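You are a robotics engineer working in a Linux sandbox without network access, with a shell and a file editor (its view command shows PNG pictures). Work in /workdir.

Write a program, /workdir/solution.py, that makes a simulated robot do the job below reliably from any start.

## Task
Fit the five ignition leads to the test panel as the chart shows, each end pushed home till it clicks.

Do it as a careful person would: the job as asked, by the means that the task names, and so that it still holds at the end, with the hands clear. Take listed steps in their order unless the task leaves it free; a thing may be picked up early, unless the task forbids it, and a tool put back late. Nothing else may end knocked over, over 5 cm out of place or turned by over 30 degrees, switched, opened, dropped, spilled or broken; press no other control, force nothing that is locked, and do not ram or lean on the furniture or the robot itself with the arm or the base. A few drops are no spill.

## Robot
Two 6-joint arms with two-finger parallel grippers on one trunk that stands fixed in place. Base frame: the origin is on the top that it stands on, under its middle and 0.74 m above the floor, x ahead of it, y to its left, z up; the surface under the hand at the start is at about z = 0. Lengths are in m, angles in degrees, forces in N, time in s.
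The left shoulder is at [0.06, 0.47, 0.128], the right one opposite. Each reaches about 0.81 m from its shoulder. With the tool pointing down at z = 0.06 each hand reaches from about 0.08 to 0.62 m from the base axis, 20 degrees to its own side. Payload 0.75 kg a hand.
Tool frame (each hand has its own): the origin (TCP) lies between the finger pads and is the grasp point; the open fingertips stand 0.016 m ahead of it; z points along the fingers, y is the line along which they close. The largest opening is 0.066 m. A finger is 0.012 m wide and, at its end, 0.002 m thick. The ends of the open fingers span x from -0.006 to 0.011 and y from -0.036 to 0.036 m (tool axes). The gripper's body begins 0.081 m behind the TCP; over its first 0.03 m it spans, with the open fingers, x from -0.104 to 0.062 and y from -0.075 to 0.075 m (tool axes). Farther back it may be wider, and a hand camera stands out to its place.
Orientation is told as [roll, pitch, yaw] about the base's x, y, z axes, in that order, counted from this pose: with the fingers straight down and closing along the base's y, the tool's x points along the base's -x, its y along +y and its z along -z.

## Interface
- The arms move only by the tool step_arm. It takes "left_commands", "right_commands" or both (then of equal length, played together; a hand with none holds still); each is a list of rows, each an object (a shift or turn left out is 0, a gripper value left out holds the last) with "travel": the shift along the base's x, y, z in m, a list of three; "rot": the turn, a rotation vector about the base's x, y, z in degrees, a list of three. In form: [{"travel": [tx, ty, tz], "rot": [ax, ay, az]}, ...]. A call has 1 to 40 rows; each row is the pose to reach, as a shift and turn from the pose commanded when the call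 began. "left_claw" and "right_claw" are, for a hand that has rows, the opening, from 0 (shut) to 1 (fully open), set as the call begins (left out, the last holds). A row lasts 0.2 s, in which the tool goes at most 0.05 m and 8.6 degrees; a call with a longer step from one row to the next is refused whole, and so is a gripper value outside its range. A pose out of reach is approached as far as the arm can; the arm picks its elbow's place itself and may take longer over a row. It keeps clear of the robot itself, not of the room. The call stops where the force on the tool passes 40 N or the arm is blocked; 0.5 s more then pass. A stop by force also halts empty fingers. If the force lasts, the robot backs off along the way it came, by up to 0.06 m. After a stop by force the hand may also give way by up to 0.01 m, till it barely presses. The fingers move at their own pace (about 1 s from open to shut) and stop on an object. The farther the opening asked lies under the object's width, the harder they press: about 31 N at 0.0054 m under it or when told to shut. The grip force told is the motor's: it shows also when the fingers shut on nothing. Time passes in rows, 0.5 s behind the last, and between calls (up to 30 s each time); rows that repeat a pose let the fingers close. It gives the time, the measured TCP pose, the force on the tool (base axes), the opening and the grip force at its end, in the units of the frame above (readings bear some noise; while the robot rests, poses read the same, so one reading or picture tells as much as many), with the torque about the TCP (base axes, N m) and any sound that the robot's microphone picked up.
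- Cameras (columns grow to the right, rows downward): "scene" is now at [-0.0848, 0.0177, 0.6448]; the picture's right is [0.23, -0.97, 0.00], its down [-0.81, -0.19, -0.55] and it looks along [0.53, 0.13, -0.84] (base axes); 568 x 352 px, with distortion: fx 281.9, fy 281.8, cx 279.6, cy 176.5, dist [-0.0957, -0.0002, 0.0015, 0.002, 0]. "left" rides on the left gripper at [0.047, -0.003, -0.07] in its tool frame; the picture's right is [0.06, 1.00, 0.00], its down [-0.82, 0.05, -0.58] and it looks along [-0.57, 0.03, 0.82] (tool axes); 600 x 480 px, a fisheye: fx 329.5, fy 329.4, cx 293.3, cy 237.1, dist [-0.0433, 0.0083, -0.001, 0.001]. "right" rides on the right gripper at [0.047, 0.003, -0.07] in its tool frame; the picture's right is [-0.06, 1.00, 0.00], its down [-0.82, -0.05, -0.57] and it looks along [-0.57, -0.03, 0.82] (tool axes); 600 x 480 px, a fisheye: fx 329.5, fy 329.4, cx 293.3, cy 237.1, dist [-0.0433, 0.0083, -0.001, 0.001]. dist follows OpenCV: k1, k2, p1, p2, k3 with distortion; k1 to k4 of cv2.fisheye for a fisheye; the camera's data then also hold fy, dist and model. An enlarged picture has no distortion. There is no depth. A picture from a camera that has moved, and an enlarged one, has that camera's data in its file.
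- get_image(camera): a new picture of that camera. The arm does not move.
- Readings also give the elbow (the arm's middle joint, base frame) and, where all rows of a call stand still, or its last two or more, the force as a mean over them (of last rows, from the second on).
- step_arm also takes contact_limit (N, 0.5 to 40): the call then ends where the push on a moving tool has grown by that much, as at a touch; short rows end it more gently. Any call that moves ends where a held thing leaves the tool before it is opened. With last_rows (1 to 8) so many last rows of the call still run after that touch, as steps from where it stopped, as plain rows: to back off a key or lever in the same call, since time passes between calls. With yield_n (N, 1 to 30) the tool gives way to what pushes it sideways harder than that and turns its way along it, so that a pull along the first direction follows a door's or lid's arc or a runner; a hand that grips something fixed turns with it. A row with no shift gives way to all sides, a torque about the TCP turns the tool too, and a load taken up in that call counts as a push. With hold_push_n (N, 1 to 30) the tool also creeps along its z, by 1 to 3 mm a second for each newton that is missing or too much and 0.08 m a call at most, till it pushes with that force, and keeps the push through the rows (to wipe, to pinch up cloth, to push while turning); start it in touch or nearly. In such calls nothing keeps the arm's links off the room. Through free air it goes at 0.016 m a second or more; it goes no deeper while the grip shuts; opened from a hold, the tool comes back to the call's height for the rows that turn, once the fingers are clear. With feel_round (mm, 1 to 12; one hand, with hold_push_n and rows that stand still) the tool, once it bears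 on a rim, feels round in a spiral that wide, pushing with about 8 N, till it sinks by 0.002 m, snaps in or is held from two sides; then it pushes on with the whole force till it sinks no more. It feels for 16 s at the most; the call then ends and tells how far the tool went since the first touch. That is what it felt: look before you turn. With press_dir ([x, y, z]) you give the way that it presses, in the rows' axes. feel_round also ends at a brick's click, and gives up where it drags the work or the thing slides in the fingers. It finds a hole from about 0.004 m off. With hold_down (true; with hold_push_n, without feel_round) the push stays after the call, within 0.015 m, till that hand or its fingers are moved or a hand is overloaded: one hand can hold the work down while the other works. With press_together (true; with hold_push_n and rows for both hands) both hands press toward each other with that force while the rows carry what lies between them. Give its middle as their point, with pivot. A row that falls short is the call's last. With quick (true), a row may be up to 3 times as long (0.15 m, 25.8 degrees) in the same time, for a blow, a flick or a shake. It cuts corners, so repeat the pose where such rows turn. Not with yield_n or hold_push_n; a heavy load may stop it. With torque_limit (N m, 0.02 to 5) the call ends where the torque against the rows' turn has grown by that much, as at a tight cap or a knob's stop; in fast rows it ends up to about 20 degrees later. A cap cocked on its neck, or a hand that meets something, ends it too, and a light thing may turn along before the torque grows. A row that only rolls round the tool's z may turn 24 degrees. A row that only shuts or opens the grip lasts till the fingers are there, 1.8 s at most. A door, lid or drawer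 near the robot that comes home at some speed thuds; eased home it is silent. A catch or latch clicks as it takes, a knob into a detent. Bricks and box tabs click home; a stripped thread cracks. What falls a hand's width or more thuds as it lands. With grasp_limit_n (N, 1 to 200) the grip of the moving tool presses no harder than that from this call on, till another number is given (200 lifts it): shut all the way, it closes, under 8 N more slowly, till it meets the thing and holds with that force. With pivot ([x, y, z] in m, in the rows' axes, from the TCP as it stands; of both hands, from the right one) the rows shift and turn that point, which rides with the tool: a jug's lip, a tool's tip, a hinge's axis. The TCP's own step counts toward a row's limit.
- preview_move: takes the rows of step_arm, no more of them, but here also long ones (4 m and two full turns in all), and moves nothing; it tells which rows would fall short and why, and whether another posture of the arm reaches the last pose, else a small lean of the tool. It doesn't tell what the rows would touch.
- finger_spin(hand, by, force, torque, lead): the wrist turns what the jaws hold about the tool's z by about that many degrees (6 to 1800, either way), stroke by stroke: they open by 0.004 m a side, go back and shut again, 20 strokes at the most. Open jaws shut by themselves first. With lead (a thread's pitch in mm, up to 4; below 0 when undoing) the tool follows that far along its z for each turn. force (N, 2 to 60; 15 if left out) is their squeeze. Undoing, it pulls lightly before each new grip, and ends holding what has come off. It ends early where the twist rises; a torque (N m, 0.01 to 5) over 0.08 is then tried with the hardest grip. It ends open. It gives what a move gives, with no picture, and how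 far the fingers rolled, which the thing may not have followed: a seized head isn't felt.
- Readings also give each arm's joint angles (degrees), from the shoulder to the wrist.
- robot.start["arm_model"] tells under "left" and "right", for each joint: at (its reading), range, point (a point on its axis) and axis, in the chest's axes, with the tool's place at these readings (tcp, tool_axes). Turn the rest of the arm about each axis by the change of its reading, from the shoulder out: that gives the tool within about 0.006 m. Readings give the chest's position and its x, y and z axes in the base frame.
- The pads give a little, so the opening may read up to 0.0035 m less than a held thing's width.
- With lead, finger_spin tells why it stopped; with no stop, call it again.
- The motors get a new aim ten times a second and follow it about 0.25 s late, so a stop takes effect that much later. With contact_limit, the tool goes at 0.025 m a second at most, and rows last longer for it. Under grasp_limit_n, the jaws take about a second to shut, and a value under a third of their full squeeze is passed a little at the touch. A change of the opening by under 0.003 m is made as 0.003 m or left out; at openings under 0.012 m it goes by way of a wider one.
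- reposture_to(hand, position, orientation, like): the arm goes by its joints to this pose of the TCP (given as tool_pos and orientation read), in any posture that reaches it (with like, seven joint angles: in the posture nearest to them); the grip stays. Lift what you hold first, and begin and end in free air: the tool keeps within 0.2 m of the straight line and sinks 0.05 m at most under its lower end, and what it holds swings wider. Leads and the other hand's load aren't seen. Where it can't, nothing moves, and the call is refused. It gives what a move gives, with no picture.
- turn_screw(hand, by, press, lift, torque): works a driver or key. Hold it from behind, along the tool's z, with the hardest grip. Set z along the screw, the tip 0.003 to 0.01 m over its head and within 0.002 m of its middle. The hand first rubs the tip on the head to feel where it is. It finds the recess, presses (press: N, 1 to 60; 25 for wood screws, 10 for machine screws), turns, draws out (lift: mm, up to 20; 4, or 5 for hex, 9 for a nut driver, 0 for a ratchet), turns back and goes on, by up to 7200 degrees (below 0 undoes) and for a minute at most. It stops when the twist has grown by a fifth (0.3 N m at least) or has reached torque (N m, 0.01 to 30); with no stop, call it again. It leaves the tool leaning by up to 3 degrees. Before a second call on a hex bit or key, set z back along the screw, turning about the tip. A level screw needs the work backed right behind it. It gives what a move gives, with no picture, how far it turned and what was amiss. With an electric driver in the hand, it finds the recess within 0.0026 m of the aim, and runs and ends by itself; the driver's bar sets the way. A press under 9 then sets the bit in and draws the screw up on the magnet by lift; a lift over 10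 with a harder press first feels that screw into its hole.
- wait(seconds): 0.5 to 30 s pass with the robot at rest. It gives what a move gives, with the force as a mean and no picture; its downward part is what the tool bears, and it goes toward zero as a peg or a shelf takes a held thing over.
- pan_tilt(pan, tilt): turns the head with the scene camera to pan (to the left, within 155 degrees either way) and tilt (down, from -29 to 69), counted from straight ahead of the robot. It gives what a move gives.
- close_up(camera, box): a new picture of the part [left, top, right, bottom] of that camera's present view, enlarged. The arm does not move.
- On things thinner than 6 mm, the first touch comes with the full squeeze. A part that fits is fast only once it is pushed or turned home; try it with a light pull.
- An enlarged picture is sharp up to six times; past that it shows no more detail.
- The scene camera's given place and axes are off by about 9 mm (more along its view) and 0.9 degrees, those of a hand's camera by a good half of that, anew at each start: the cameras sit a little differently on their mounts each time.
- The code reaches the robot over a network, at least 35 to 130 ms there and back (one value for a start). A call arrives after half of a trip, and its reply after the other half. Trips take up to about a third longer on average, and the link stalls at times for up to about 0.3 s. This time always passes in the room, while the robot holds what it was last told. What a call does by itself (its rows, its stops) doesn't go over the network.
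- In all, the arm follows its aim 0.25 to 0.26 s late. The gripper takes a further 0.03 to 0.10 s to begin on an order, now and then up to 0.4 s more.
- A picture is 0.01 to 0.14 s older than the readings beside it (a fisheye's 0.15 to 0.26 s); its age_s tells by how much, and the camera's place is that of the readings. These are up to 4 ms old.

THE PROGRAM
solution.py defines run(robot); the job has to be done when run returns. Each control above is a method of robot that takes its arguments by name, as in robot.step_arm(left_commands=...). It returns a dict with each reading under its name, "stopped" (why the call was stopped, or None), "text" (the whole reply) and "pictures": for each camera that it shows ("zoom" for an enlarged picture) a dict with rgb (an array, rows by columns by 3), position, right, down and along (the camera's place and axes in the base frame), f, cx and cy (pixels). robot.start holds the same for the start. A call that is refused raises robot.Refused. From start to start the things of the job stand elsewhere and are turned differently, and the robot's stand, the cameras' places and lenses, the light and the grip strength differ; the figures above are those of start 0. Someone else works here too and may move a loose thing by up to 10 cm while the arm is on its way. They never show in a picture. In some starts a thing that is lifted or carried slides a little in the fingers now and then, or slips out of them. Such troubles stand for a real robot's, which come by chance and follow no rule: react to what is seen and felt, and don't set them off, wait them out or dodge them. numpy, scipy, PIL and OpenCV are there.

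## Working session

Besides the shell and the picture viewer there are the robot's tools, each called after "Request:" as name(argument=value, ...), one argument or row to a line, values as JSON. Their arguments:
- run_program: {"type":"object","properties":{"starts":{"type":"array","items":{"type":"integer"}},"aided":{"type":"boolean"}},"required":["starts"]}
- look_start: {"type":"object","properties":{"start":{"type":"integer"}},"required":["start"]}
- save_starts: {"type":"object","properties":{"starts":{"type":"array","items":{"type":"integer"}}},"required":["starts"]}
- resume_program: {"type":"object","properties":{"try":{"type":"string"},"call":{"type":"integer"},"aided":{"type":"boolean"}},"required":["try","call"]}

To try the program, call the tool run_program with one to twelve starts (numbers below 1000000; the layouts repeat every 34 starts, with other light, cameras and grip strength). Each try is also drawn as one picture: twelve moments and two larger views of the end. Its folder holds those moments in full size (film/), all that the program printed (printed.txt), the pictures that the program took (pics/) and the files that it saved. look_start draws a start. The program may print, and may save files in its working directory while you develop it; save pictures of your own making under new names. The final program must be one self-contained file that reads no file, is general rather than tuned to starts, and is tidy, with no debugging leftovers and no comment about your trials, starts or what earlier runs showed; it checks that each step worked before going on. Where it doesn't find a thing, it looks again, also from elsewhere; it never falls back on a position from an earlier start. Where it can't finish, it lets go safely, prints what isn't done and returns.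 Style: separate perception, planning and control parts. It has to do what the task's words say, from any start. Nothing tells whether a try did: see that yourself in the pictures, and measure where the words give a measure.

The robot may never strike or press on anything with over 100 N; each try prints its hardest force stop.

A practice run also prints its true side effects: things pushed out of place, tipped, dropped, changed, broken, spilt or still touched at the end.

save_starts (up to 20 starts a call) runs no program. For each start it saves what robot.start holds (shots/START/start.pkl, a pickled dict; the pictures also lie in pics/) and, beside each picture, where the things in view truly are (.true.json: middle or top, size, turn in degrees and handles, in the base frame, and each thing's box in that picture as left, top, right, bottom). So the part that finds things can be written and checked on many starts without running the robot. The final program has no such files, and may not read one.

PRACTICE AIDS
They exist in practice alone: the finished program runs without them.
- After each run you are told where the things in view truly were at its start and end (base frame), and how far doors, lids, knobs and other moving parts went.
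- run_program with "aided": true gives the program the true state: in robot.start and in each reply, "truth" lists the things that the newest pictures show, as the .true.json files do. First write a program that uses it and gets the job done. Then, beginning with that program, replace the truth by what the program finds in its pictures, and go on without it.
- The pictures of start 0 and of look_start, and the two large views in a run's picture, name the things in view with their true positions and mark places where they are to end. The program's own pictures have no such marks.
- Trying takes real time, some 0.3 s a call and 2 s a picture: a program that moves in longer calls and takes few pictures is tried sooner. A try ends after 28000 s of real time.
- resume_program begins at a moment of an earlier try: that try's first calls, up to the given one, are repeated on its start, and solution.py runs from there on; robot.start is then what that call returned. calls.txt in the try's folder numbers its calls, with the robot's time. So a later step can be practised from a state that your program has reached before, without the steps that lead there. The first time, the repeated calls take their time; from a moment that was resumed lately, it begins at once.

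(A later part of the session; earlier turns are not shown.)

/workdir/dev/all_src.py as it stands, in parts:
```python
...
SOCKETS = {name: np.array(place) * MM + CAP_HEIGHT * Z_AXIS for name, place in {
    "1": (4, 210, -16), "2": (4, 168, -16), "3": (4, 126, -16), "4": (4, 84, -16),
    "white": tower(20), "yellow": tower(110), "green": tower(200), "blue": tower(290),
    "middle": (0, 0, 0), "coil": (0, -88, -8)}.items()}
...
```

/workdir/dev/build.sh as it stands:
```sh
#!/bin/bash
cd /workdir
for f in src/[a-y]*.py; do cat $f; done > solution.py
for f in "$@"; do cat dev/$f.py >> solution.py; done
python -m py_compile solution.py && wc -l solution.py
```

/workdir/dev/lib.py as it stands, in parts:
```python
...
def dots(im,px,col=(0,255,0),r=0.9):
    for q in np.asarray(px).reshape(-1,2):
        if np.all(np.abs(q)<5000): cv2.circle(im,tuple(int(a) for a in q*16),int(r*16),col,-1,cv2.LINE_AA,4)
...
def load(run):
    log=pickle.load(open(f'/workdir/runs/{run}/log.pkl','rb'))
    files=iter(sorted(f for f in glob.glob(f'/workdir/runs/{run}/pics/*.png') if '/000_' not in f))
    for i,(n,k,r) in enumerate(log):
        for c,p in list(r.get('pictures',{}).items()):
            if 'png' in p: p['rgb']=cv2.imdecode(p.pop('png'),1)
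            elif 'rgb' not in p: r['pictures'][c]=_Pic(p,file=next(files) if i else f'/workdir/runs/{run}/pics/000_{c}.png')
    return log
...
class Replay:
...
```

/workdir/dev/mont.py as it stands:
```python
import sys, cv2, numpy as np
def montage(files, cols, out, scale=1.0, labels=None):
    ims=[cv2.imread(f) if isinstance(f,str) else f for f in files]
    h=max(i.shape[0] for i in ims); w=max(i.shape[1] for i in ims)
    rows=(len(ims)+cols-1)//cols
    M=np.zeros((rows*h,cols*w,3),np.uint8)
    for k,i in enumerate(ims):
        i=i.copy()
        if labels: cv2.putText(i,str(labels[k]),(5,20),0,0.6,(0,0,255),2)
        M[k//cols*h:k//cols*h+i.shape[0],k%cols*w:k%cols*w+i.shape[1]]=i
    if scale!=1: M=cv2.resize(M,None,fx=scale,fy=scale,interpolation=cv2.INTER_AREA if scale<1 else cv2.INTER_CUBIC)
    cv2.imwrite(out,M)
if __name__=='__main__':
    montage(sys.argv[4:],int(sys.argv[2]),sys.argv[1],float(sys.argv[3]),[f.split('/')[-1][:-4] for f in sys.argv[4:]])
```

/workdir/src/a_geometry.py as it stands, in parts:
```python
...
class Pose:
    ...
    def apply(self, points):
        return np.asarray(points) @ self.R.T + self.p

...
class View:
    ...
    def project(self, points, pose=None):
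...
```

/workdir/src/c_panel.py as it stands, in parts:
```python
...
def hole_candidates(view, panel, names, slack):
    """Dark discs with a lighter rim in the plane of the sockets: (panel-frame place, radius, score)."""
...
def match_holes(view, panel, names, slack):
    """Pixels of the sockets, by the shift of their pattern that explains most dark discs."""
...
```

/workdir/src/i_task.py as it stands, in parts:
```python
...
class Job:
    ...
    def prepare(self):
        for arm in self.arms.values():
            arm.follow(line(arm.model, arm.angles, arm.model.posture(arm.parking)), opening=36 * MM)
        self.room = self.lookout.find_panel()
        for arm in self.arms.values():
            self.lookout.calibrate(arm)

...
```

```bash
cd /workdir && dev/build.sh logproxy && cat dev/logproxy.py && cat dev/lib.py
```

```text
1968 solution.py


import pickle as _pickle, traceback as _tb, time as _time
np.set_printoptions(precision=1,suppress=True,linewidth=200)
class _Proxy:
    def __init__(s,robot):
        s._r=robot; s.Refused=robot.Refused; s.start=robot.start; s.log=[('start',{},s._pack(robot.start))]; s.inside=0
    def _pack(s,r):
        r=dict(r); r['pictures']={c:{k:v for k,v in p.items() if k!='rgb'} for c,p in r.get('pictures',{}).items()}
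        return r
    def __getattr__(s,name):
        def f(**k):
            t=_time.time(); r=getattr(s._r,name)(**k); s.inside+=_time.time()-t; s.log.append((name,k,s._pack(r)))
            if len(s.log)%40==0: _pickle.dump(s.log,open('log.pkl','wb'))
            return r
        return f
_run=run
_P=None
_LINES=open('notes.txt','w',buffering=1)
def note(*words):
    print('[%d]'%(len(_P.log)-1),*[round(w,4) if isinstance(w,float) else w for w in words],file=_LINES)
def run(robot):
    global _P
    _P=_Proxy(robot); t=_time.time()
    try: _run(_P)
    except Exception:
        print(_tb.format_exc()[-700:]); note(_tb.format_exc())
    finally:
        _pickle.dump(_P.log,open('log.pkl','wb')); print('real %.0f s, in calls %.0f s, cpu %.0f s'%(_time.time()-t,_P.inside,_time.process_time()))
import sys,pickle,glob,os,json
sys.path.insert(0,'/workdir/dev')
exec(compile(''.join(open(f).read() for f in sorted(glob.glob('/workdir/src/[a-y]*.py'))),'/workdir/dev/all_src.py','exec'))
open('/workdir/dev/all_src.py','w').write(''.join(open(f).read() for f in sorted(glob.glob('/workdir/src/[a-y]*.py'))))
from mont import montage
np.set_printoptions(precision=2,suppress=True,linewidth=200)
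def tool(r,h): return Pose(np.array(r[h+'_tool_pos']),Rotation.from_euler('xyz',r[h+'_orientation'],degrees=True).as_matrix()@TOOL_DOWN)
def dots(im,px,col=(0,255,0),r=0.9):
    for q in np.asarray(px).reshape(-1,2):
        if np.all(np.abs(q)<5000): cv2.circle(im,tuple(int(a) for a in q*16),int(r*16),col,-1,cv2.LINE_AA,4)
class _Pic(dict):
    def __missing__(s,k):
        if k=='rgb': return np.ascontiguousarray(cv2.imread(s['file'])[:,:,::-1])
        raise KeyError(k)
def load(run):
    log=pickle.load(open(f'/workdir/runs/{run}/log.pkl','rb'))
    files=iter(sorted(f for f in glob.glob(f'/workdir/runs/{run}/pics/*.png') if '/000_' not in f))
    for i,(n,k,r) in enumerate(log):
        for c,p in list(r.get('pictures',{}).items()):
            if 'png' in p: p['rgb']=cv2.imdecode(p.pop('png'),1)
            elif 'rgb' not in p: r['pictures'][c]=_Pic(p,file=next(files) if i else f'/workdir/runs/{run}/pics/000_{c}.png')
    return log
class Done(BaseException): pass
class Replay:
    class Refused(Exception): pass
    def __init__(s,run,stop=None): s.log=load(run); s.start=s.log[0][2]; s.i=0; s.stop=stop or len(s.log)-1
    def __getattr__(s,name):
        def f(**k):
            if s.i>=s.stop: raise Done()
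            s.i+=1; n,kk,r=s.log[s.i]
            if n!=name: print('DIVERGED at',s.i,n,name); raise Done()
            return r
        return f
def show_plug(view,hidden,*plugs):
    im=view.rgb[:,:,::-1].copy()
    for p,c in zip(plugs,((0,0,255),(0,255,0),(255,255,0))):
        if p is not None: dots(im,view.project(Silhouette(view,p,hidden).points),c,0.7)
    return im
def view_of(r): return View(list(r['pictures'].values())[0])
```

Request:
run_program(
  starts=[0,16,3,7],
  aided=true,
)

```text
start 0: the program ran to its end; ended at 560 s after 294 calls; force stops 0; side effects: none; picture: runs/022_start0/film.png
truly, at the start (base frame, m): orange plug lead middle [0.218, 0.046, 0.003]; orange tower plug middle [0.3, 0.136, 0.008], turned -52.0 degrees; spark plug boot middle [0.326, 0.103, 0.009], turned -52.0 degrees; orange plug lead middle [0.237, 0.258, 0.003]; orange tower plug middle [0.358, 0.281, 0.008], turned -89.0 degrees; spark plug boot middle [0.359, 0.239, 0.009], turned -89.0 degrees; orange plug lead middle [0.298, 0.442, 0.003]; orange tower plug middle [0.417, 0.413, 0.008], turned -113.0 degrees; spark plug boot middle [0.401, 0.375, 0.009], turned -113.0 degrees; orange plug lead middle [0.413, -0.412, 0.003]; orange tower plug middle [0.535, -0.426, 0.008], turned -106.0 degrees; spark plug boot middle [0.524, -0.466, 0.009], turned -106.0 degrees; grey coil lead middle [0.226, -0.186, 0.003]; grey tower plug middle [0.346, -0.175, 0.008], turned -95.0 degrees; grey tower plug middle [0.343, -0.217, 0.008], turned -95.0 degrees
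truly, at the end (base frame, m): orange plug lead middle [0.323, -0.034, 0.043]; orange tower plug middle [0.424, -0.114, 0.049], turned -92.0 degrees; spark plug boot middle [0.428, 0.043, 0.062], turned -89.0 degrees; orange plug lead middle [0.329, -0.008, 0.058]; orange tower plug middle [0.424, -0.095, 0.088], turned -92.0 degrees; spark plug boot middle [0.428, 0.085, 0.062], turned -89.0 degrees; orange plug lead middle [0.319, -0.066, 0.079]; orange tower plug middle [0.424, -0.135, 0.107], turned -94.0 degrees; spark plug boot middle [0.427, 0.001, 0.062], turned -89.0 degrees; orange plug lead middle [0.316, -0.094, 0.046]; orange tower plug middle [0.423, -0.154, 0.067], turned -91.0 degrees; spark plug boot middle [0.427, -0.041, 0.062], turned -89.0 degrees; grey coil lead middle [0.314, -0.165, 0.055]; grey tower plug middle [0.424, -0.213, 0.07], turned -90.0 degrees; grey tower plug middle [0.424, -0.125, 0.078], turned -90.0 degrees; ball bearing middle [0.245, -0.735, 0.007], turned -90.0 degrees
All five leads are fitted.
real 813 s, in calls 766 s, cpu 39 s

start 16: the program ran to its end; ended at 590 s after 343 calls; force stops 0; side effects: none; picture: runs/022_start16/film.png
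truly, at the start (base frame, m): orange plug lead middle [0.22, 0.061, 0.003]; orange tower plug middle [0.312, 0.141, 0.008], turned -59.0 degrees; spark plug boot middle [0.334, 0.105, 0.009], turned -59.0 degrees; orange plug lead middle [0.426, 0.278, 0.003]; orange tower plug middle [0.547, 0.292, 0.008], turned -93.0 degrees; spark plug boot middle [0.545, 0.25, 0.009], turned -93.0 degrees; orange plug lead middle [0.426, 0.402, 0.003]; orange tower plug middle [0.547, 0.382, 0.008], turned -109.0 degrees; spark plug boot middle [0.534, 0.342, 0.009], turned -109.0 degrees; orange plug lead middle [0.269, -0.475, 0.003]; orange tower plug middle [0.376, -0.415, 0.008], turned -71.0 degrees; spark plug boot middle [0.39, -0.455, 0.009], turned -71.0 degrees; grey coil lead middle [0.216, -0.235, 0.003]; grey tower plug middle [0.314, -0.164, 0.008], turned -64.0 degrees; grey tower plug middle [0.333, -0.201, 0.008], turned -64.0 degrees
truly, at the end (base frame, m): orange plug lead middle [0.323, -0.034, 0.042]; orange tower plug middle [0.424, -0.114, 0.049], turned -92.0 degrees; spark plug boot middle [0.428, 0.043, 0.062], turned -89.0 degrees; orange plug lead middle [0.329, -0.007, 0.058]; orange tower plug middle [0.424, -0.095, 0.089], turned -93.0 degrees; spark plug boot middle [0.428, 0.085, 0.062], turned -89.0 degrees; orange plug lead middle [0.318, -0.066, 0.079]; orange tower plug middle [0.423, -0.134, 0.107], turned -96.0 degrees; spark plug boot middle [0.426, 0.001, 0.062], turned -89.0 degrees; orange plug lead middle [0.316, -0.094, 0.046]; orange tower plug middle [0.423, -0.154, 0.067], turned -91.0 degrees; spark plug boot middle [0.428, -0.041, 0.062], turned -89.0 degrees; grey coil lead middle [0.319, -0.164, 0.039]; grey tower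 plug middle [0.423, -0.212, 0.07], turned -91.0 degrees; grey tower plug middle [0.424, -0.125, 0.078], turned -89.0 degrees; ball bearing middle [0.245, -0.735, 0.007], turned -90.0 degrees
The plug is no longer in socket yellow.
Trying socket yellow again: the left arm has no clear way
Trying socket yellow again: the left arm has no clear way
Trying socket yellow again: the left arm has no clear way
Trying socket yellow again: the left arm has no clear way
Trying socket yellow again: the left arm has no clear way
Trying socket yellow again: the left arm has no clear way
Trying socket yellow again: the left arm has no clear way
Trying socket yellow again: the left arm has no clear way
Trying socket yellow again: the left arm has no clear way
Giving up: socket yellow could not be fitted in 10 tries
Not done: no plug in yellow.
real 885 s, in calls 827 s, cpu 50 s

start 3: the program ran to its end; ended at 45 s after 27 calls; force stops 0; side effects: none; picture: runs/022_start3/film.png
truly, at the start (base frame, m): orange plug lead middle [0.191, 0.006, 0.003]; orange tower plug middle [0.285, 0.085, 0.008], turned -60.0 degrees; spark plug boot middle [0.306, 0.049, 0.009], turned -60.0 degrees; orange plug lead middle [0.235, 0.231, 0.003]; orange tower plug middle [0.357, 0.242, 0.008], turned -95.0 degrees; spark plug boot middle [0.354, 0.2, 0.009], turned -95.0 degrees; orange plug lead middle [0.32, 0.335, 0.003]; orange tower plug middle [0.431, 0.387, 0.008], turned -75.0 degrees; spark plug boot middle [0.442, 0.346, 0.009], turned -75.0 degrees; orange plug lead middle [0.284, -0.43, 0.003]; orange tower plug middle [0.396, -0.378, 0.008], turned -75.0 degrees; spark plug boot middle [0.407, -0.419, 0.009], turned -75.0 degrees; grey coil lead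 middle [0.153, -0.187, 0.003]; grey tower plug middle [0.274, -0.185, 0.008], turned -99.0 degrees; grey tower plug middle [0.268, -0.227, 0.008], turned -99.0 degrees
truly, at the end (base frame, m): orange plug lead middle [0.191, 0.006, 0.003]; orange tower plug middle [0.285, 0.085, 0.008], turned -60.0 degrees; spark plug boot middle [0.306, 0.049, 0.009], turned -60.0 degrees; orange plug lead middle [0.235, 0.231, 0.003]; orange tower plug middle [0.357, 0.242, 0.008], turned -95.0 degrees; spark plug boot middle [0.354, 0.2, 0.009], turned -95.0 degrees; orange plug lead middle [0.32, 0.335, 0.003]; orange tower plug middle [0.431, 0.387, 0.008], turned -75.0 degrees; spark plug boot middle [0.442, 0.346, 0.009], turned -75.0 degrees; orange plug lead middle [0.284, -0.43, 0.003]; orange tower plug middle [0.396, -0.378, 0.008], turned -75.0 degrees; spark plug boot middle [0.407, -0.419, 0.009], turned -75.0 degrees; grey coil lead middle [0.153, -0.187, 0.003]; grey tower plug middle [0.274, -0.185, 0.008], turned -99.0 degrees; grey tower plug middle [0.268, -0.227, 0.008], turned -99.0 degrees; short shaft middle [0.27, -0.767, 0.046], turned -90.0 degrees
Giving up: the left camera does not find the sockets
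Not done: no plug in 2, blue, green, 4, coil, middle, 1, white, 3, yellow.
real 54 s, in calls 49 s, cpu 4 s

start 7: the program ran to its end; ended at 762 s after 394 calls; force stops 8, the hardest at 63 N; side effects: none; picture: runs/022_start7/film.png
truly, at the start (base frame, m): orange plug lead middle [0.175, 0.144, 0.003]; orange tower plug middle [0.298, 0.14, 0.008], turned -102.0 degrees; spark plug boot middle [0.289, 0.099, 0.009], turned -102.0 degrees; orange plug lead middle [0.364, 0.289, 0.01]; orange tower plug middle [0.481, 0.267, 0.008], turned -108.0 degrees; spark plug boot middle [0.468, 0.227, 0.009], turned -108.0 degrees; orange plug lead middle [0.245, 0.231, 0.003]; orange tower plug middle [0.366, 0.252, 0.008], turned -90.0 degrees; spark plug boot middle [0.366, 0.21, 0.009], turned -90.0 degrees; orange plug lead middle [0.271, -0.49, 0.003]; orange tower plug middle [0.363, -0.409, 0.008], turned -58.0 degrees; spark plug boot middle [0.385, -0.445, 0.009], turned -58.0 degrees; grey coil lead middle [0.343, -0.337, 0.003]; grey tower plug middle [0.454, -0.288, 0.008], turned -76.0 degrees; grey tower plug middle [0.464, -0.329, 0.008], turned -76.0 degrees
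truly, at the end (base frame, m): orange plug lead middle [0.228, -0.031, 0.029]; orange tower plug middle [0.324, -0.114, 0.049], turned -93.0 degrees; spark plug boot middle [0.328, 0.043, 0.062], turned -89.0 degrees; orange plug lead middle [0.226, -0.065, 0.083]; orange tower plug middle [0.323, -0.135, 0.107], turned -92.0 degrees; spark plug boot middle [0.328, 0.001, 0.062], turned -90.0 degrees; orange plug lead middle [0.228, -0.007, 0.061]; orange tower plug middle [0.324, -0.096, 0.089], turned -91.0 degrees; spark plug boot middle [0.328, 0.085, 0.062], turned -89.0 degrees; orange plug lead middle [0.219, -0.113, 0.044]; orange tower plug middle [0.322, -0.154, 0.067], turned -91.0 degrees; spark plug boot middle [0.327, -0.041, 0.062], turned -89.0 degrees; grey coil lead middle [0.216, -0.149, 0.045]; grey tower plug middle [0.323, -0.125, 0.078], turned -91.0 degrees; grey tower plug middle [0.324, -0.213, 0.07], turned -90.0 degrees; short shaft middle [0.27, -0.767, 0.046], turned -90.0 degrees
Letting go where the hand is: the right arm was stopped in row 4 (right hand): the force on the tool passed its limit at 46 N (the readings are from after the stop); the commanded pose is now the measured one
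Trying socket middle again: the right arm was stopped in row 12 (right hand): the force on the tool passed its limit at 40 N (the readings are from after the stop); the commanded pose is now the measured one
Letting go where the hand is: the right arm was stopped in row 4 (right hand): the force on the tool passed its limit at 52 N (the readings are from after the stop); the commanded pose is now the measured one
Trying socket middle again: the right arm was stopped in row 5 (right hand): the force on the tool passed its limit at 63 N (the readings are from after the stop); the commanded pose is now the measured one
Trying socket middle again: the plug cannot be gripped where it lies
Trying socket middle again: the plug cannot be gripped where it lies
Trying socket middle again: the right arm was stopped in row 3 (right hand): the force on the tool passed its limit at 41 N (the readings are from after the stop); the commanded pose is now the measured one
Letting go where the hand is: the right arm was stopped in row 5 (right hand): the force on the tool passed its limit at 62 N (the readings are from after the stop); the commanded pose is now the measured one
Trying socket middle again: the right arm was stopped in row 6 (right hand): the force on the tool passed its limit at 63 N (the readings are from after the stop); the commanded pose is now the measured one
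Trying socket middle again: the right arm was stopped in row 5 (right hand): the force on the tool passed its limit at 40 N (the readings are from after the stop); the commanded pose is now the measured one
All five leads are fitted.
real 1220 s, in calls 1134 s, cpu 74 s
```

```bash
cd /workdir && cat runs/022_start3/notes.txt; cat dev/last.py; echo; grep -n -B3 -A12 "SETBACK" runs/022_start7/notes.txt | cut -c1-220 | head -120
```

```text
[5] panel [ 351.4 -114.4    0. ] 0.6582 10
[6] left mount [ 7.9 -4.3 -4.9]
[8]   no sighting ['2', 'green']
[10]   no sighting ['2', 'green']
[12]   no sighting ['2']
[14]   no sighting ['middle']
[16]   no sighting ['2']
[18]   no sighting ['2', 'green']
[20]   no sighting ['1', 'green']
[22]   no sighting ['middle']
[24]   no sighting ['1', 'blue']
[26]   no sighting ['2']
import sys; sys.path.insert(0,'/workdir/dev')
from lib import *
run=sys.argv[1]; log=load(run)
idx=[int(a) for a in sys.argv[2].split(',')] if len(sys.argv)>2 else None
P=[(i,r) for i,(n,k,r) in enumerate(log) if r.get('pictures')]
P=[p for p in P if p[0] in idx] if idx and idx[0]>=0 else P[(idx[0] if idx else -6):]
montage([view_of(r).rgb[:,:,::-1].copy() for i,r in P],int(sys.argv[3]) if len(sys.argv)>3 else 3,'view/m1.png',float(sys.argv[4]) if len(sys.argv)>4 else 0.8,[i for i,r in P])

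116-[165]   lying [-1.7 -0.9 -0.1] -1 [ 286.5 -137.3    8.7]
117-[165]   grip 36 0 0.064 0.02 [10.8  4.9 -1.6] 1.11
118-[168]   down [3.5 0.9 3.6] [ 2.9 -0.6 11.3]
119:[174] SETBACK the right arm was stopped in row 12 (right hand): the force on the tool passed its limit at 40 N (the readings are from after the stop); the commanded pose is now the measured one
120-[177] survey 0 6 plugs [3, 3, 10] [20.8]
121-[177] right grey middle [-17.5  11.1   7.5] 29 SHIFT 10.8
122-[179]     rating 0.65 0.78
123-[179]   lying [0.9 1.2 1.7] -4 [ 288.4 -136.2    9.2]
124-[181]     rating 0.55 0.74
125-[181]   lying [ 0.3  0.1 -0.2] 0 [ 288.7 -136.1    9. ]
126-[183]     rating 0.59 0.72
127-[183]   lying [ 0.2 -0.3 -0. ] 0 [ 288.9 -136.4    9. ]
128-[183]   grip 36 0 0.064 0.02 [10.8  5.2 -0.2] 1.23
129-[186]   down [15.  -3.4  6.4] [ 6.  -1.7 15. ]
130:[192] SETBACK the right arm was stopped in row 5 (right hand): the force on the tool passed its limit at 63 N (the readings are from after the stop); the commanded pose is now the measured one
131-[195] survey 0 6 plugs [3, 3, 11] [20.3]
132-[195] right grey middle [-11.9   0.4   7.5] 22  4.0
133-[197]     rating 0.6 0.81
134-[197]   lying [-0.5  2.4  1. ] 2 [ 291.1 -142.5    8.5]
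135-[199]     rating 0.58 0.8
136-[199]   lying [ 1.3  0.1 -0. ] 0 [ 292.4 -142.4    8.5]
137:[201] SETBACK the plug cannot be gripped where it lies
138-[204] survey 0 5 plugs [3, 3, 11] [19.5]
139-[204] right grey middle [-12.7  -0.1   7.5] 21  7.4
140-[206]     rating 0.57 0.77
141-[206]   lying [1.4 2.4 1.3] 2 [ 292.1 -142.8    8.8]
142:[208] SETBACK the plug cannot be gripped where it lies
143-[211] survey 0 6 plugs [3, 3, 11] [19.9]
144-[211] right grey middle [-12.8  -0.1   7.5] 21  11.4
145-[213]     rating 0.6 0.77
146-[213]   lying [0.6 2.4 1.3] 2 [ 291.2 -142.8    8.8]
147-[215]     rating 0.56 0.79
148-[215]   lying [ 1.   0.6 -0.5] 0 [ 292.2 -142.2    8.3]
149-[217]     rating 0.61 0.77
150-[217]   lying [-0.8 -0.6  0.1] 0 [ 291.4 -142.8    8.4]
151-[217]   grip 40 0 0.028 0.025 [-15.   0.  -0.] 3.84
152:[221] SETBACK the right arm was stopped in row 3 (right hand): the force on the tool passed its limit at 41 N (the readings are from after the stop); the commanded pose is now the measured one
153-[224] survey 0 5 plugs [3, 3, 11] [20.4]
154-[224] right grey middle [-12.    0.6   7.5] 21 SHIFT 13.5
155-[226]     rating 0.51 0.72
156-[226]   lying [0.9 2.4 0.9] 1 [ 292.3 -142.1    8.4]
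157-[226]   grip 36 0 0.064 0.02 [-15.   0.  -0.] 1.26
158-[228]   down [3.2 1.8 7.9] [ 0.3  0.4 16.1]
159:[234] SETBACK the right arm was stopped in row 6 (right hand): the force on the tool passed its limit at 63 N (the readings are from after the stop); the commanded pose is now the measured one
160-[237] survey 0 6 plugs [3, 3, 11] [20.1]
161-[237] right grey middle [-13.5   1.6   7.5] 21  18.5
162-[239]     rating 0.68 0.9
163-[239]   lying [1.6 3.3 1.4] 2 [ 291.4 -140.1    8.9]
164-[241]     rating 0.68 0.89
165-[241]   lying [ 0.2 -0.4 -0.6] 0 [ 291.6 -140.5    8.3]
166-[241]   grip 40 0 0.031 0.025 [-15.   0.  -0.] 2.98
167:[246] SETBACK the right arm was stopped in row 5 (right hand): the force on the tool passed its limit at 40 N (the readings are from after the stop); the commanded pose is now the measured one
168-[249] survey 0 6 plugs [3, 3, 9] [21.9]
169-[249] right grey middle [-9.6  3.8  7.5] 20 SHIFT 22.3
170-[251]     rating 0.67 0.87
171-[251]   lying [0.3 2.2 1.3] 2 [ 293.8 -138.4    8.8]
172-[251]   grip 36 0 0.064 0.02 [-15.   0.  -0.] 1.25
173-[254]   down [ 0.  -0.7  0.2] [-0.4  1.9  6.2]
174-[264] survey 0 5 plugs [3, 3, 12] [19.]
175-[264] right grey middle [ -90.2 -202.8    7.5] -59  0.0
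176-[266]     rating 0.65 0.91
177-[266]   lying [-2.8  3.2  5.7] 6 [ 221.2 -311.5   13.2]
178-[268]     rating 0.72 0.96
179-[268]   lying [ 0.7 -0.   0.5] 0 [ 221.9 -311.5   13.7]
```

```bash
cd /workdir && cat src/c_panel.py src/b_parts.py
```

```text
# ======================================================================================
# Perception: edges, fingers and the panel
# ======================================================================================


def sample(image, pixels):
    """Bilinear samples of an image at an array of pixel positions with two leading axes."""
    pixels = np.asarray(pixels, np.float32)
    return cv2.remap(image, pixels[..., 0], pixels[..., 1], cv2.INTER_LINEAR,
                     borderMode=cv2.BORDER_REPLICATE)


def blur(image, sigma):
    return cv2.GaussianBlur(image.astype(np.float32), (0, 0), sigma)


def log_value(view, sigma=0.6):
    return np.log(blur(view.rgb, sigma).max(2) + 12)


def normals_of(view, points, tangents, pose=None):
    """Pixels of points on a curve, and the curve's normals in the picture."""
    pixels = view.project(points, pose)
    along = unit(view.project(points + 1e-4 * tangents, pose) - pixels)
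    return pixels, np.stack([along[..., 1], -along[..., 0]], -1)


def nearest_edges(image, pixels, normals, reach):
    """The strongest step near each pixel along its normal: rising in grey, any in colour."""
    steps = np.arange(-reach - 1, reach + 1.01, 0.5)
    profiles = sample(image, pixels[:, None] + steps[None, :, None] * normals[:, None])
    slope = profiles[:, 4:] - profiles[:, :-4]
    if slope.ndim == 3:
        slope = np.linalg.norm(slope, axis=2)
    steps = steps[2:-2]
    best = np.clip((slope * np.exp(-0.5 * (steps / reach) ** 2)).argmax(1), 1, len(steps) - 2)
    before, peak, after = (slope[np.arange(len(best)), best + k] for k in (-1, 0, 1))
    nudge = np.clip(0.5 * (before - after) / np.minimum(before - 2 * peak + after, -1e-6), -1, 1)
    return pixels + (steps[best] + 0.5 * nudge)[:, None] * normals, peak


def robust(residuals, scale):
    """Residuals whose squares add up to a Cauchy loss."""
    return np.sign(residuals) * np.sqrt(np.log1p((residuals / scale) ** 2))


def solve(residuals, start):
    return least_squares(residuals, start, x_scale=1e-3, max_nfev=30).x


def finger_edges(opening):
    points, tangents = [], []
    for side in (-1, 1):
        corners = (FINGER_OUTLINE + [0, opening / 2, 0]) * [1, side, 1]
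        for a, b, count in zip(corners, corners[1:], (14, 1, 8, 14)):
            points += [a + (b - a) * (k + 1) / (count + 1) for k in range(count)]
            tangents += [-side * unit(b - a)] * count
    return np.array(points), np.array(tangents)


def locate_camera_on_hand(view, nominal, opening):
    """The hand camera's pose in the tool frame from the outline of the fingers, or None."""
    points, tangents = finger_edges(opening)
    _, normals = normals_of(view, points, tangents, nominal)
    shifts = grid(*zip(nominal.R.T, [15 * MM] * 3, np.array([1.25, 1.25, 2.5]) * MM))
    pixels = view.project(points[None] - shifts[:, None], nominal)
    coarse, gap = log_value(view, view.f[0] / 250), view.f[0] / 150
    contrast = sample(coarse, pixels + gap * normals) - sample(coarse, pixels - gap * normals)
    x = np.r_[shifts[np.clip(contrast, -0.4, 0.4).mean(1).argmax()], 0, 0, 0]
    image = blur(view.rgb, 0.6)
    for reach in (6, 3, 2):
        edges, strength = nearest_edges(image, view.project(points, nominal.moved(x[:3], x[3:])), normals, reach)

        def misses(x):
            return np.sum((view.project(points, nominal.moved(x[:3], x[3:])) - edges) * normals, 1)

        x = solve(lambda x: np.r_[robust(misses(x), reach / 4) * np.minimum(strength / 20, 1), x[3:] / 0.008], x)
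    found = (np.abs(misses(x)) < 0.7) & (strength > 10)
    return nominal.moved(x[:3], x[3:]) if found.mean() > 0.75 else None


def guess_panel(view):
    """Rough pose of the panel from its red, yellow, green and blue parts."""
    r, g, b = np.moveaxis(np.log(blur(view.rgb, 0.8) + 12), 2, 0)
    tints = {"red": np.minimum(r - g, 0.7) - 2 * np.maximum(g - b - 0.25, 0), "yellow": np.minimum(r, g) - b,
             "green": g - np.maximum(r, b), "blue": b - r}
    marks = [("red", SOCKETS["coil"] + [0.02, y, 0.012]) for y in (-0.014, 0.014)]
    marks += [("red", SOCKETS["middle"] + [0.02, y, z]) for y, z in ((0.015, 0.03), (-0.03, 0.012))]
    marks += [(name, SOCKETS[name] + [0.006, 0, 0.006]) for name in ("yellow", "green", "blue")]
    marks += [("blue", np.array([0.025, y, 0.005])) for y in np.linspace(-0.1, 0.24, 5)]
    x, y = np.meshgrid(np.arange(0.22, 0.62, 0.003), np.arange(-0.35, 0.25, 0.003))
    places = np.stack([x, y, 0 * x], -1)
    score = sum(sample(np.clip(tints[tint], 0, 0.7), view.project(places + mark)) for tint, mark in marks)
    return Pose(places.reshape(-1, 3)[blur(score, 1).argmax()], np.eye(3))


def hole_candidates(view, panel, names, slack):
    """Dark discs with a lighter rim in the plane of the sockets: (panel-frame place, radius, score)."""
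    cell = 0.4 * MM
    places = np.array([SOCKETS[name] for name in names])
    low, high = places.min(0) - slack - 9 * MM, places.max(0) + slack + 9 * MM
    y, z = np.meshgrid(np.arange(low[1], high[1], cell), np.arange(low[2], high[2], cell))
    plane = np.stack([0 * y + places[:, 0].mean(), y, z], -1)
    pixels = view.project(panel.apply(plane))
    flat = sample(log_value(view), pixels)
    inner, rim = blur(flat, 1), cv2.dilate(flat, np.ones((3, 3), np.uint8))
    angles = np.linspace(0, 2 * np.pi, 16, endpoint=False)

    def ring(image, radius):
        return np.array([np.roll(image, (round(radius / cell * np.sin(a)), round(radius / cell * np.cos(a))), (0, 1))
                         for a in angles])

    found = []
    for radius in {hole_radius(name) for name in names}:
        steps = np.sort(ring(rim, radius + 0.5 * MM) - ring(inner, radius - 1.2 * MM), 0)
        score = blur(np.minimum(steps[2:9].mean(0), 1.5) * view.shows(pixels, 4), 1)
        peaks = (score == ndimage.maximum_filter(score, 15)) & (score > 0.15)
        found += [(plane[i, j], radius, score[i, j]) for i, j in zip(*np.nonzero(peaks))]
    return found


def match_holes(view, panel, names, slack):
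    """Pixels of the sockets, by the shift of their pattern that explains most dark discs."""
    holes = hole_candidates(view, panel, names, slack)
    pairs = [(name, (place - SOCKETS[name])[1:], place, min(score, 0.6)) for name in names
             for place, radius, score in holes
             if radius == hole_radius(name) and norm((place - SOCKETS[name])[1:]) < slack]
    best, best_score = {}, 0.0
    for _, shift, _, _ in pairs:
        chosen = {}
        for name, other, place, score in pairs:
            score *= 1 - (norm(other - shift) / (2 * MM + slack / 4)) ** 2
            if score > chosen.get(name, (0.0,))[0]:
                chosen[name] = score, place
        total = sum(score for score, _ in chosen.values()) * (1 - 0.3 * (norm(shift) / slack) ** 2)
        if total > best_score:
            best, best_score = chosen, total
    return {name: view.project(panel.apply(place)) for name, (_, place) in best.items()}


@dataclass
class Sighting:
    """Rims of sockets in one picture: panel-frame points and the edges that were found for them."""
    view: View
    camera: Pose
    names: list
    points: np.ndarray
    edges: np.ndarray
    normals: np.ndarray

    def misses(self, camera_in_panel):
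        return np.sum((self.view.project(self.points, camera_in_panel) - self.edges) * self.normals, 1)

    def linearised(self):
        """Six misses, and their slopes by the camera's pose, that stand for all; rims may look too wide or narrow."""
        misses = self.misses(self.camera)
        slopes = [(self.misses(self.camera.moved(step[:3], step[3:])) - misses) / 1e-5 for step in 1e-5 * np.eye(6)]
        table = np.r_[np.c_[np.ones_like(misses), np.transpose(slopes), misses], [3 * np.eye(8)[0]]]
        reduced = np.linalg.qr(table, mode="r")[1:7]
        return reduced[:, 1:7], reduced[:, 7]


def sight_sockets(view, hidden, panel, names, slack, doubt):
    """Fit the camera's pose in the panel frame to the rims of the sockets; None if none is seen.

    doubt is the spread (m, rad) of the pose that the view and the panel imply."""
    prior = panel.inverse() @ view.pose
    names = [name for name in names if view.shows(view.project(SOCKETS[name], prior), -60)]
    centres = match_holes(view, panel, names, slack) if names else {}
    if not centres:
        return None
    spread = np.repeat(doubt, 3)
    places, pixels = np.array([SOCKETS[name] for name in centres]), np.array(list(centres.values()))
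    scale = view.f[0] / norm(places.mean(0) - prior.p) * MM
    x = np.zeros(6)
    for width in (4.0, 0.7):
        x = solve(lambda x: np.r_[3 * robust(view.project(places, prior.moved(x[:3], x[3:])) - pixels,
                                             width * scale).ravel(), x / spread], x)
    angles = np.linspace(0, 2 * np.pi, 36, endpoint=False)
    circle = np.c_[0 * angles, np.cos(angles), np.sin(angles)]
    points = np.concatenate([SOCKETS[name] + hole_radius(name) * circle for name in names])
    tangents = np.tile(np.cross(X_AXIS, circle), (len(names), 1))
    image = blur(view.rgb, 0.6).max(2)
    usable = np.repeat([name in centres for name in names], len(angles))
    for reach in (max(1.2 * scale, 2), max(0.6 * scale, 1.5), max(0.4 * scale, 1.5)):
        rims, normals = normals_of(view, points, tangents, prior.moved(x[:3], x[3:]))
        edges, strength = nearest_edges(image, rims, normals, round(reach * 2) / 2)
        clear = (strength > 5) & view.shows(rims, 4) & ~sample(hidden, [rims, rims + 4 * normals]).any(0)
        usable = usable & clear
        seen = Sighting(view, prior, names, points[usable], edges[usable], normals[usable])
        x = solve(lambda x: np.r_[robust(seen.misses(prior.moved(x[:3], x[3:])), reach / 3), x / spread], x)
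        pose = prior.moved(x[:3], x[3:])
        close = np.abs(np.sum((view.project(points, pose) - edges) * normals, 1)) < max(0.7, reach / 3)
        good = (close & clear).reshape(len(names), -1)
        whole = good.mean(1) > 0.55
        usable = np.repeat(whole, len(angles))
        if not whole.any():
            return None
    usable &= good.ravel()
    return Sighting(view, pose, [name for name, ok in zip(names, whole) if ok],
                    points[usable], edges[usable], normals[usable])


class Calibration:
    """Where an arm truly is at given readings, learnt from what its camera sees of the sockets."""

    SPREAD = np.r_[15 * MM, 15 * MM, 2 * MM, 0.002, 0.002, 0.015,      # base against the panel
                   0.02, 0.012, 0.012, 0.04, 0.04, 0.04,                # joints
                   [1.5 * MM] * 3, [0.01] * 3]                          # tool
    JITTER = np.repeat([0.15 * MM, 0.001], 3)

    def __init__(self, nominal, panel):
        self.nominal, self.panel, self.model = nominal, panel, nominal
        self.errors = np.zeros(len(self.SPREAD))
        self.fixes = []

    def arm(self, errors):
        x = errors * self.SPREAD
        base = self.panel.moved(x[:3], x[3:6]) @ self.panel.inverse()
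        return self.nominal.corrected(base, x[6:12], ORIGIN.moved(x[12:15], x[15:]))

    def add(self, angles, mount, sighting):
        self.fixes.append((angles, mount, sighting.camera, *sighting.linearised()))
        self.focus(angles)

    def focus(self, posture):
        """Fit the model anew, trusting the sightings from near this posture most."""
        whiteners = []
        for angles, _, _, slopes, _ in self.fixes:
            jitter = slopes * self.JITTER * (1 + norm(angles - posture) / 0.3)
            whiteners.append(np.linalg.inv(np.linalg.cholesky(np.eye(6) + jitter @ jitter.T)))

        def residuals(errors):
            arm, to_panel = self.arm(errors), self.panel.inverse()
            misses = [whiten @ (slopes @ camera.to(to_panel @ arm.forward(angles) @ mount) + miss)
                      for whiten, (angles, mount, camera, slopes, miss) in zip(whiteners, self.fixes)]
            return np.r_[4 * robust(np.ravel(misses), 4), errors]

        self.errors = least_squares(residuals, self.errors, max_nfev=25, ftol=1e-4).x
        self.model = self.arm(self.errors)


# ======================================================================================
# The parts: their shapes, and what the chart asks for
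# ======================================================================================


def tower(angle):
    return 0.0, 31 * np.cos(np.radians(angle)), 31 * np.sin(np.radians(angle))


# Panel frame: origin on the bench under the mouth of the middle tower, x into the sockets.
CAP_HEIGHT = 80 * MM
SOCKETS = {name: np.array(place) * MM + CAP_HEIGHT * Z_AXIS for name, place in {
    "1": (4, 210, -16), "2": (4, 168, -16), "3": (4, 126, -16), "4": (4, 84, -16),
    "white": tower(20), "yellow": tower(110), "green": tower(200), "blue": tower(290),
    "middle": (0, 0, 0), "coil": (0, -88, -8)}.items()}


# Solid parts of the panel and of what stands round it: x, y and z from and to.
PANEL_BOXES = np.array([
    (13, 103, -135, 254, 0, 7),         # foot plate
    (4, 44, 60, 236, 42, 97),           # block with the spark plugs
    (0, 44, -45, 45, 35, 125),          # distributor cap
    (0, 44, -112, -64, 48, 96),         # coil
    (42, 50, -119, 238, 0, 147),        # board
    (100, 275, 196, 224, 0, 120),       # legs of the chart
    (100, 275, -106, -78, 0, 120),
    (186, 275, -156, 274, 113, 600),    # chart
    (312, 500, -900, 900, 0, 900),      # wall
]).reshape(-1, 3, 2) * MM
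BENCH_SIDES = -500 * MM, 660 * MM


def hole_radius(name):
    return (5.6 if name.isdigit() else 4.15) * MM


@dataclass(frozen=True, eq=False)
class PlugShape:
    """A turned part: (distance from the tip, radius), ending in a stub of its cable."""
    profile: np.ndarray
    nose: float
    shoulder: float
    length: float
    radius: float
    nose_radius: float


def plug_shape(nose, nose_radius, shoulder, radius, neck):
    length = shoulder + 10
    profile = [(0, nose_radius - 0.8), (0.8, nose_radius), (nose, nose_radius), (nose, radius - 0.6),
               (nose + 0.6, radius), (shoulder, radius), (shoulder + neck, 5.4), (length, 4), (length, 3),
               (length + 12, 3)]
    return PlugShape(np.array(profile) * MM, *np.array([nose, shoulder, length, radius, nose_radius]) * MM)


SHAPES = {"boot": plug_shape(22, 5.4, 56, 8.5, 3),
          "orange": plug_shape(14, 4.0, 40, 7.5, 2),
          "grey": plug_shape(14, 4.0, 40, 7.5, 2)}

# Outline of the +y fingertip as the hand camera sees it (tool frame, y from the pad).
FINGER_OUTLINE = np.array([(14.3, 14.4, -12.0), (9.1, 1.45, 15.9), (9.1, -0.1, 15.9),
                           (-0.9, -0.1, 16.0), (-11.3, 2.8, -12.5)]) * MM
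FULL_OPENING = 66 * MM
CABLE_LENGTH = 385 * MM


def finger_corners(opening, z):
    """Corners of the two fingers' cross-sections at a tool-frame z."""
    back = 16 * MM - z
    x = -0.9 * MM - min(0.365 * back, 18 * MM), 9.1 * MM + min(0.186 * back, 10 * MM)
    y = opening / 2, opening / 2 + 1.5 * MM + min(0.46 * back, 22 * MM)
    return np.array([[(a, side * b, z) for a in x for b in y] for side in (-1, 1)])


@dataclass(frozen=True, eq=False)
class Plug:
    """One end of a lead: its tip, and the direction in which that points."""
    kind: str
    tip: np.ndarray
    axis: np.ndarray

    @property
    def shape(self):
        return SHAPES[self.kind]

    @property
    def middle(self):
        return self.at((self.shape.nose + self.shape.shoulder) / 2)

    @property
    def rear(self):
        return self.at(self.shape.length)

    def at(self, depth):
        return self.tip - depth * self.axis

    def seen_from(self, frame):
        return self.carried_by(frame.inverse())

    def carried_by(self, frame):
        return Plug(self.kind, frame.apply(self.tip), frame.R @ self.axis)

    def moved(self, shift, spin):
        """Shifted, and turned about the middle of its body."""
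        R = turn(spin)
        return Plug(self.kind, self.middle + shift + R @ (self.tip - self.middle), R @ self.axis)
```

```bash
cd /workdir && python dev/last.py 022_start3 5,6,8,10,12,14 3 0.7
```

```text
(no output)
```

View /workdir/view/m1.png

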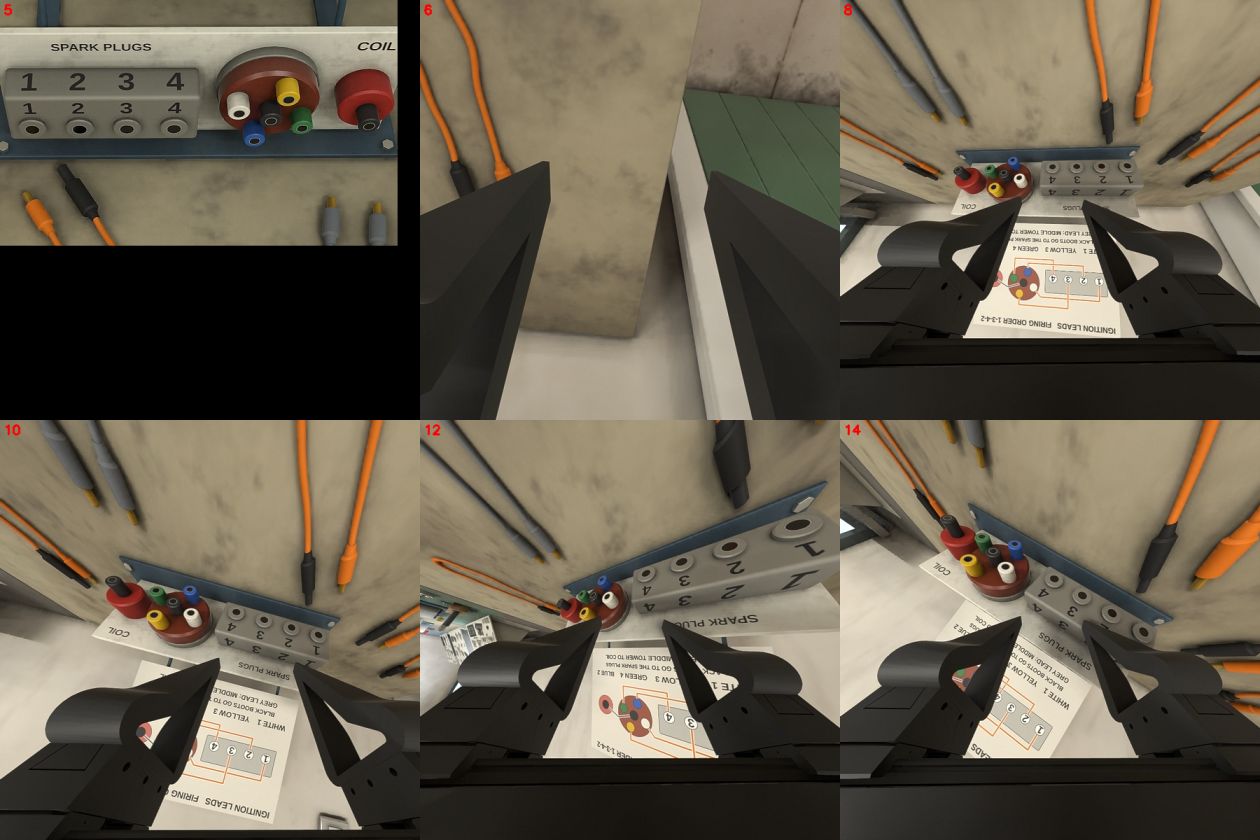

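```bash
cd /workdir && cat src/a_geometry.py | sed -n 1,153p; cat > dev/c1.py <<'E'
import sys; sys.path.insert(0,'/workdir/dev')
from lib import *
run=sys.argv[1]; stop=int(sys.argv[2])
R=Replay(run,stop); job=Job(R)
ims=[]
_s=sight_sockets
def sight_sockets(view,hidden,panel,names,slack,doubt):
    im=view.rgb[:,:,::-1].copy()
    dots(im,view.project(panel.apply([SOCKETS[n] for n in names])),(0,0,255),2)
    c=match_holes(view,panel,names,slack)
    if c: dots(im,list(c.values()),(0,255,0),2)
    for p,r,s in hole_candidates(view,panel,names,slack): dots(im,view.project(panel.apply(p)),(255,255,0),0.8)
    ims.append(im); r=_s(view,hidden,panel,names,slack,doubt); print(view.f,view.size,list(c),r and r.names); return r
import lib; lib.sight_sockets=sight_sockets
try: job.prepare()
except (Done,Setback) as e: print(e)
montage(ims[:4],2,'view/m1.png',1.0,list(range(4)))
E
python dev/c1.py 022_start3 26; python - <<'E'
import pickle
log=pickle.load(open('/workdir/runs/022_start3/log.pkl','rb'))
for i in (8,10,12): print(log[i][1], log[i][2]['text'][:300])
E
```

```text
"""Fit the five ignition leads to the test panel."""

import itertools
from dataclasses import dataclass, replace

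import cv2
import numpy as np
from scipy import ndimage
from scipy.optimize import least_squares
from scipy.spatial.distance import cdist
from scipy.spatial.transform import Rotation

# ======================================================================================
# Geometry
# ======================================================================================

MM = 1e-3
X_AXIS, Y_AXIS, Z_AXIS = np.eye(3)
TOOL_DOWN = np.diag([-1.0, 1.0, -1.0])


def unit(v):
    return v / np.linalg.norm(v, axis=-1, keepdims=True)


def norm(v):
    return float(np.linalg.norm(v))


def ramp(x, low, high):
    return np.clip((x - low) / (high - low), 0, 1)


def grid(*spans):
    """All sums of steps along some directions; each span is (direction, half width, step)."""
    lines = [np.arange(-round(half / step), round(half / step) + 1)[:, None] * step * direction
             for direction, half, step in spans]
    return np.array([sum(steps) for steps in itertools.product(*lines)])


BALL = unit(grid((X_AXIS, 1, 1), (Y_AXIS, 1, 1), (Z_AXIS, 1, 1)) + 1e-9)


def turn(rotvec):
    """Rotation matrix of a rotation vector in radians."""
    return cv2.Rodrigues(np.asarray(rotvec, float))[0]


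def rotvec(matrix):
    return Rotation.from_matrix(matrix).as_rotvec()


def heading(yaw):
    """Level unit vector for a yaw in degrees."""
    return np.array([np.cos(np.radians(yaw)), np.sin(np.radians(yaw)), 0.0])


def yaw_of(v):
    return float(np.degrees(np.arctan2(v[1], v[0])))


def wrap(degrees):
    return (degrees + 180.0) % 360.0 - 180.0


def align(a, b):
    """Smallest rotation that takes direction a to direction b."""
    axis = np.cross(a, b)
    return turn(axis / max(norm(axis), 1e-12) * np.arctan2(norm(axis), a @ b))


def tool_axes(yaw, pitch, roll=0.0):
    """Fingers leaning forward by pitch, rolled about the level direction of yaw."""
    return Rotation.from_euler("ZXY", [yaw, roll, -pitch], degrees=True).as_matrix() @ TOOL_DOWN


@dataclass(frozen=True, eq=False)
class Pose:
    p: np.ndarray
    R: np.ndarray

    def __matmul__(self, other):
        return Pose(self.p + self.R @ other.p, self.R @ other.R)

    def inverse(self):
        return Pose(-self.R.T @ self.p, self.R.T)

    def apply(self, points):
        return np.asarray(points) @ self.R.T + self.p

    def local(self, points):
        return (np.asarray(points) - self.p) @ self.R

    def moved(self, shift, spin=(0.0, 0.0, 0.0)):
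        """Shifted, and turned about its own origin, along the parent's axes."""
        return Pose(self.p + shift, turn(spin) @ self.R)

    def to(self, other):
        """Shift and rotation vector that lead to the other pose."""
        return np.r_[other.p - self.p, rotvec(other.R @ self.R.T)]


class View:
    """A picture together with the camera that took it."""

    def __init__(self, picture, pose=None):
        self.picture = picture
        self.rgb = np.asarray(picture["rgb"])
        axes = np.stack([picture["right"], picture["down"], picture["along"]], 1)
        self.pose = pose or Pose(np.array(picture["position"], float),
                                 Rotation.from_matrix(axes).as_matrix())
        self.f = np.array([picture["f"], picture.get("fy", picture["f"])])
        self.centre = np.array([picture["cx"], picture["cy"]])
        self.model = picture.get("model")
        self.dist = np.array(picture.get("dist", ()), float)
        self.size = np.array(self.rgb.shape[1::-1])

    def at(self, pose):
        return View(self.picture, pose)

    def project(self, points, pose=None):
        q = (pose or self.pose).local(points)
        n = q[..., :2] / np.maximum(q[..., 2:], 1e-4)
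        r2 = np.sum(n * n, -1, keepdims=True)
        if self.model == "fisheye":
            r = np.sqrt(r2) + 1e-12
            t = np.arctan(r)
            n = n / r * t * np.polyval(np.r_[self.dist[::-1], 1.0], t * t)
        elif self.model:
            k1, k2, p1, p2, k3 = self.dist
            x, y, s = n[..., :1], n[..., 1:], np.minimum(r2, 2.5)
            n = n * (1 + k1 * s + k2 * s ** 2 + k3 * s ** 3) + np.concatenate(
                [2 * p1 * x * y + p2 * (r2 + 2 * x * x), p1 * (r2 + 2 * y * y) + 2 * p2 * x * y], -1)
        return n * self.f + self.centre

    def rays(self, pixels):
        n = (np.atleast_2d(pixels).astype(float) - self.centre) / self.f
        if self.model:
            undistort = cv2.fisheye.undistortPoints if self.model == "fisheye" else cv2.undistortPoints
            n = undistort(n.reshape(-1, 1, 2), np.eye(3), self.dist)[:, 0]
        return unit(np.c_[n, np.ones(len(n))]) @ self.pose.R.T

    def on_level(self, pixels, z):
        rays = self.rays(pixels)
        return self.pose.p + rays * ((z - self.pose.p[2]) / rays[:, 2:])

    def shows(self, pixels, margin=2.0):
        return np.all((pixels >= margin) & (pixels <= self.size - 1 - margin), -1)

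    def pixels_per_metre(self, point):
        return self.f[0] / max(self.pose.local(point)[2], 0.02)


[1160.2 1160.2] [568 351] ['1', '2', '3', '4', 'white', 'yellow', 'green', 'blue', 'middle', 'coil'] ['1', '2', '3', '4', 'white', 'yellow', 'green', 'blue', 'middle', 'coil']
panel [ 351.39 -114.41    0.  ] 0.6581958191070298 10
left mount [ 7.92 -4.26 -4.87]
[139.9 139.9] [600 600] ['1', '2', '3', '4', 'green', 'middle'] ['2', 'green']
  no sighting ['2', 'green']
[169.6 169.6] [600 600] ['1', '2', '3', 'green', 'middle'] ['2', 'green']
  no sighting ['2', 'green']
[139.9 139.9] [600 600] ['1', '2', '3', 'green', 'middle'] ['2']
  no sighting ['2']
[139.9 139.9] [600 600] ['1', '2', '3', 'green', 'blue', 'middle'] ['middle']
  no sighting ['middle']
[139.9 139.9] [600 600] ['1', '2', '3', 'middle'] ['2']
  no sighting ['2']
[139.9 139.9] [600 600] ['1', '2', '3', '4', 'green', 'middle'] ['2', 'green']
  no sighting ['2', 'green']
[171.1 171.1] [600 600] ['1', '2', '3', '4', 'green', 'blue', 'middle'] ['1', 'green']
  no sighting ['1', 'green']
[139.9 139.9] [600 600] ['1', '2', '3', 'middle'] ['middle']
  no sighting ['middle']
[139.9 139.9] [600 600] ['1', '2', '3', 'green', 'blue', 'middle', 'coil'] ['1', 'blue']
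  no sighting ['1', 'blue']
[139.9 139.9] [600 600] ['1', '2', '3', 'green', 'middle'] ['2']
  no sighting ['2']

{'camera': 'left', 'box': [0, 23, 597, 288]} 0.42 times; it has an f, cx and cy of its own
{'camera': 'left', 'box': [9, 0, 544, 252]} 0.51 times; it has an f, cx and cy of its own
{'camera': 'left', 'box': [22, 0, 564, 312]} 0.42 times; it has an f, cx and cy of its own
```

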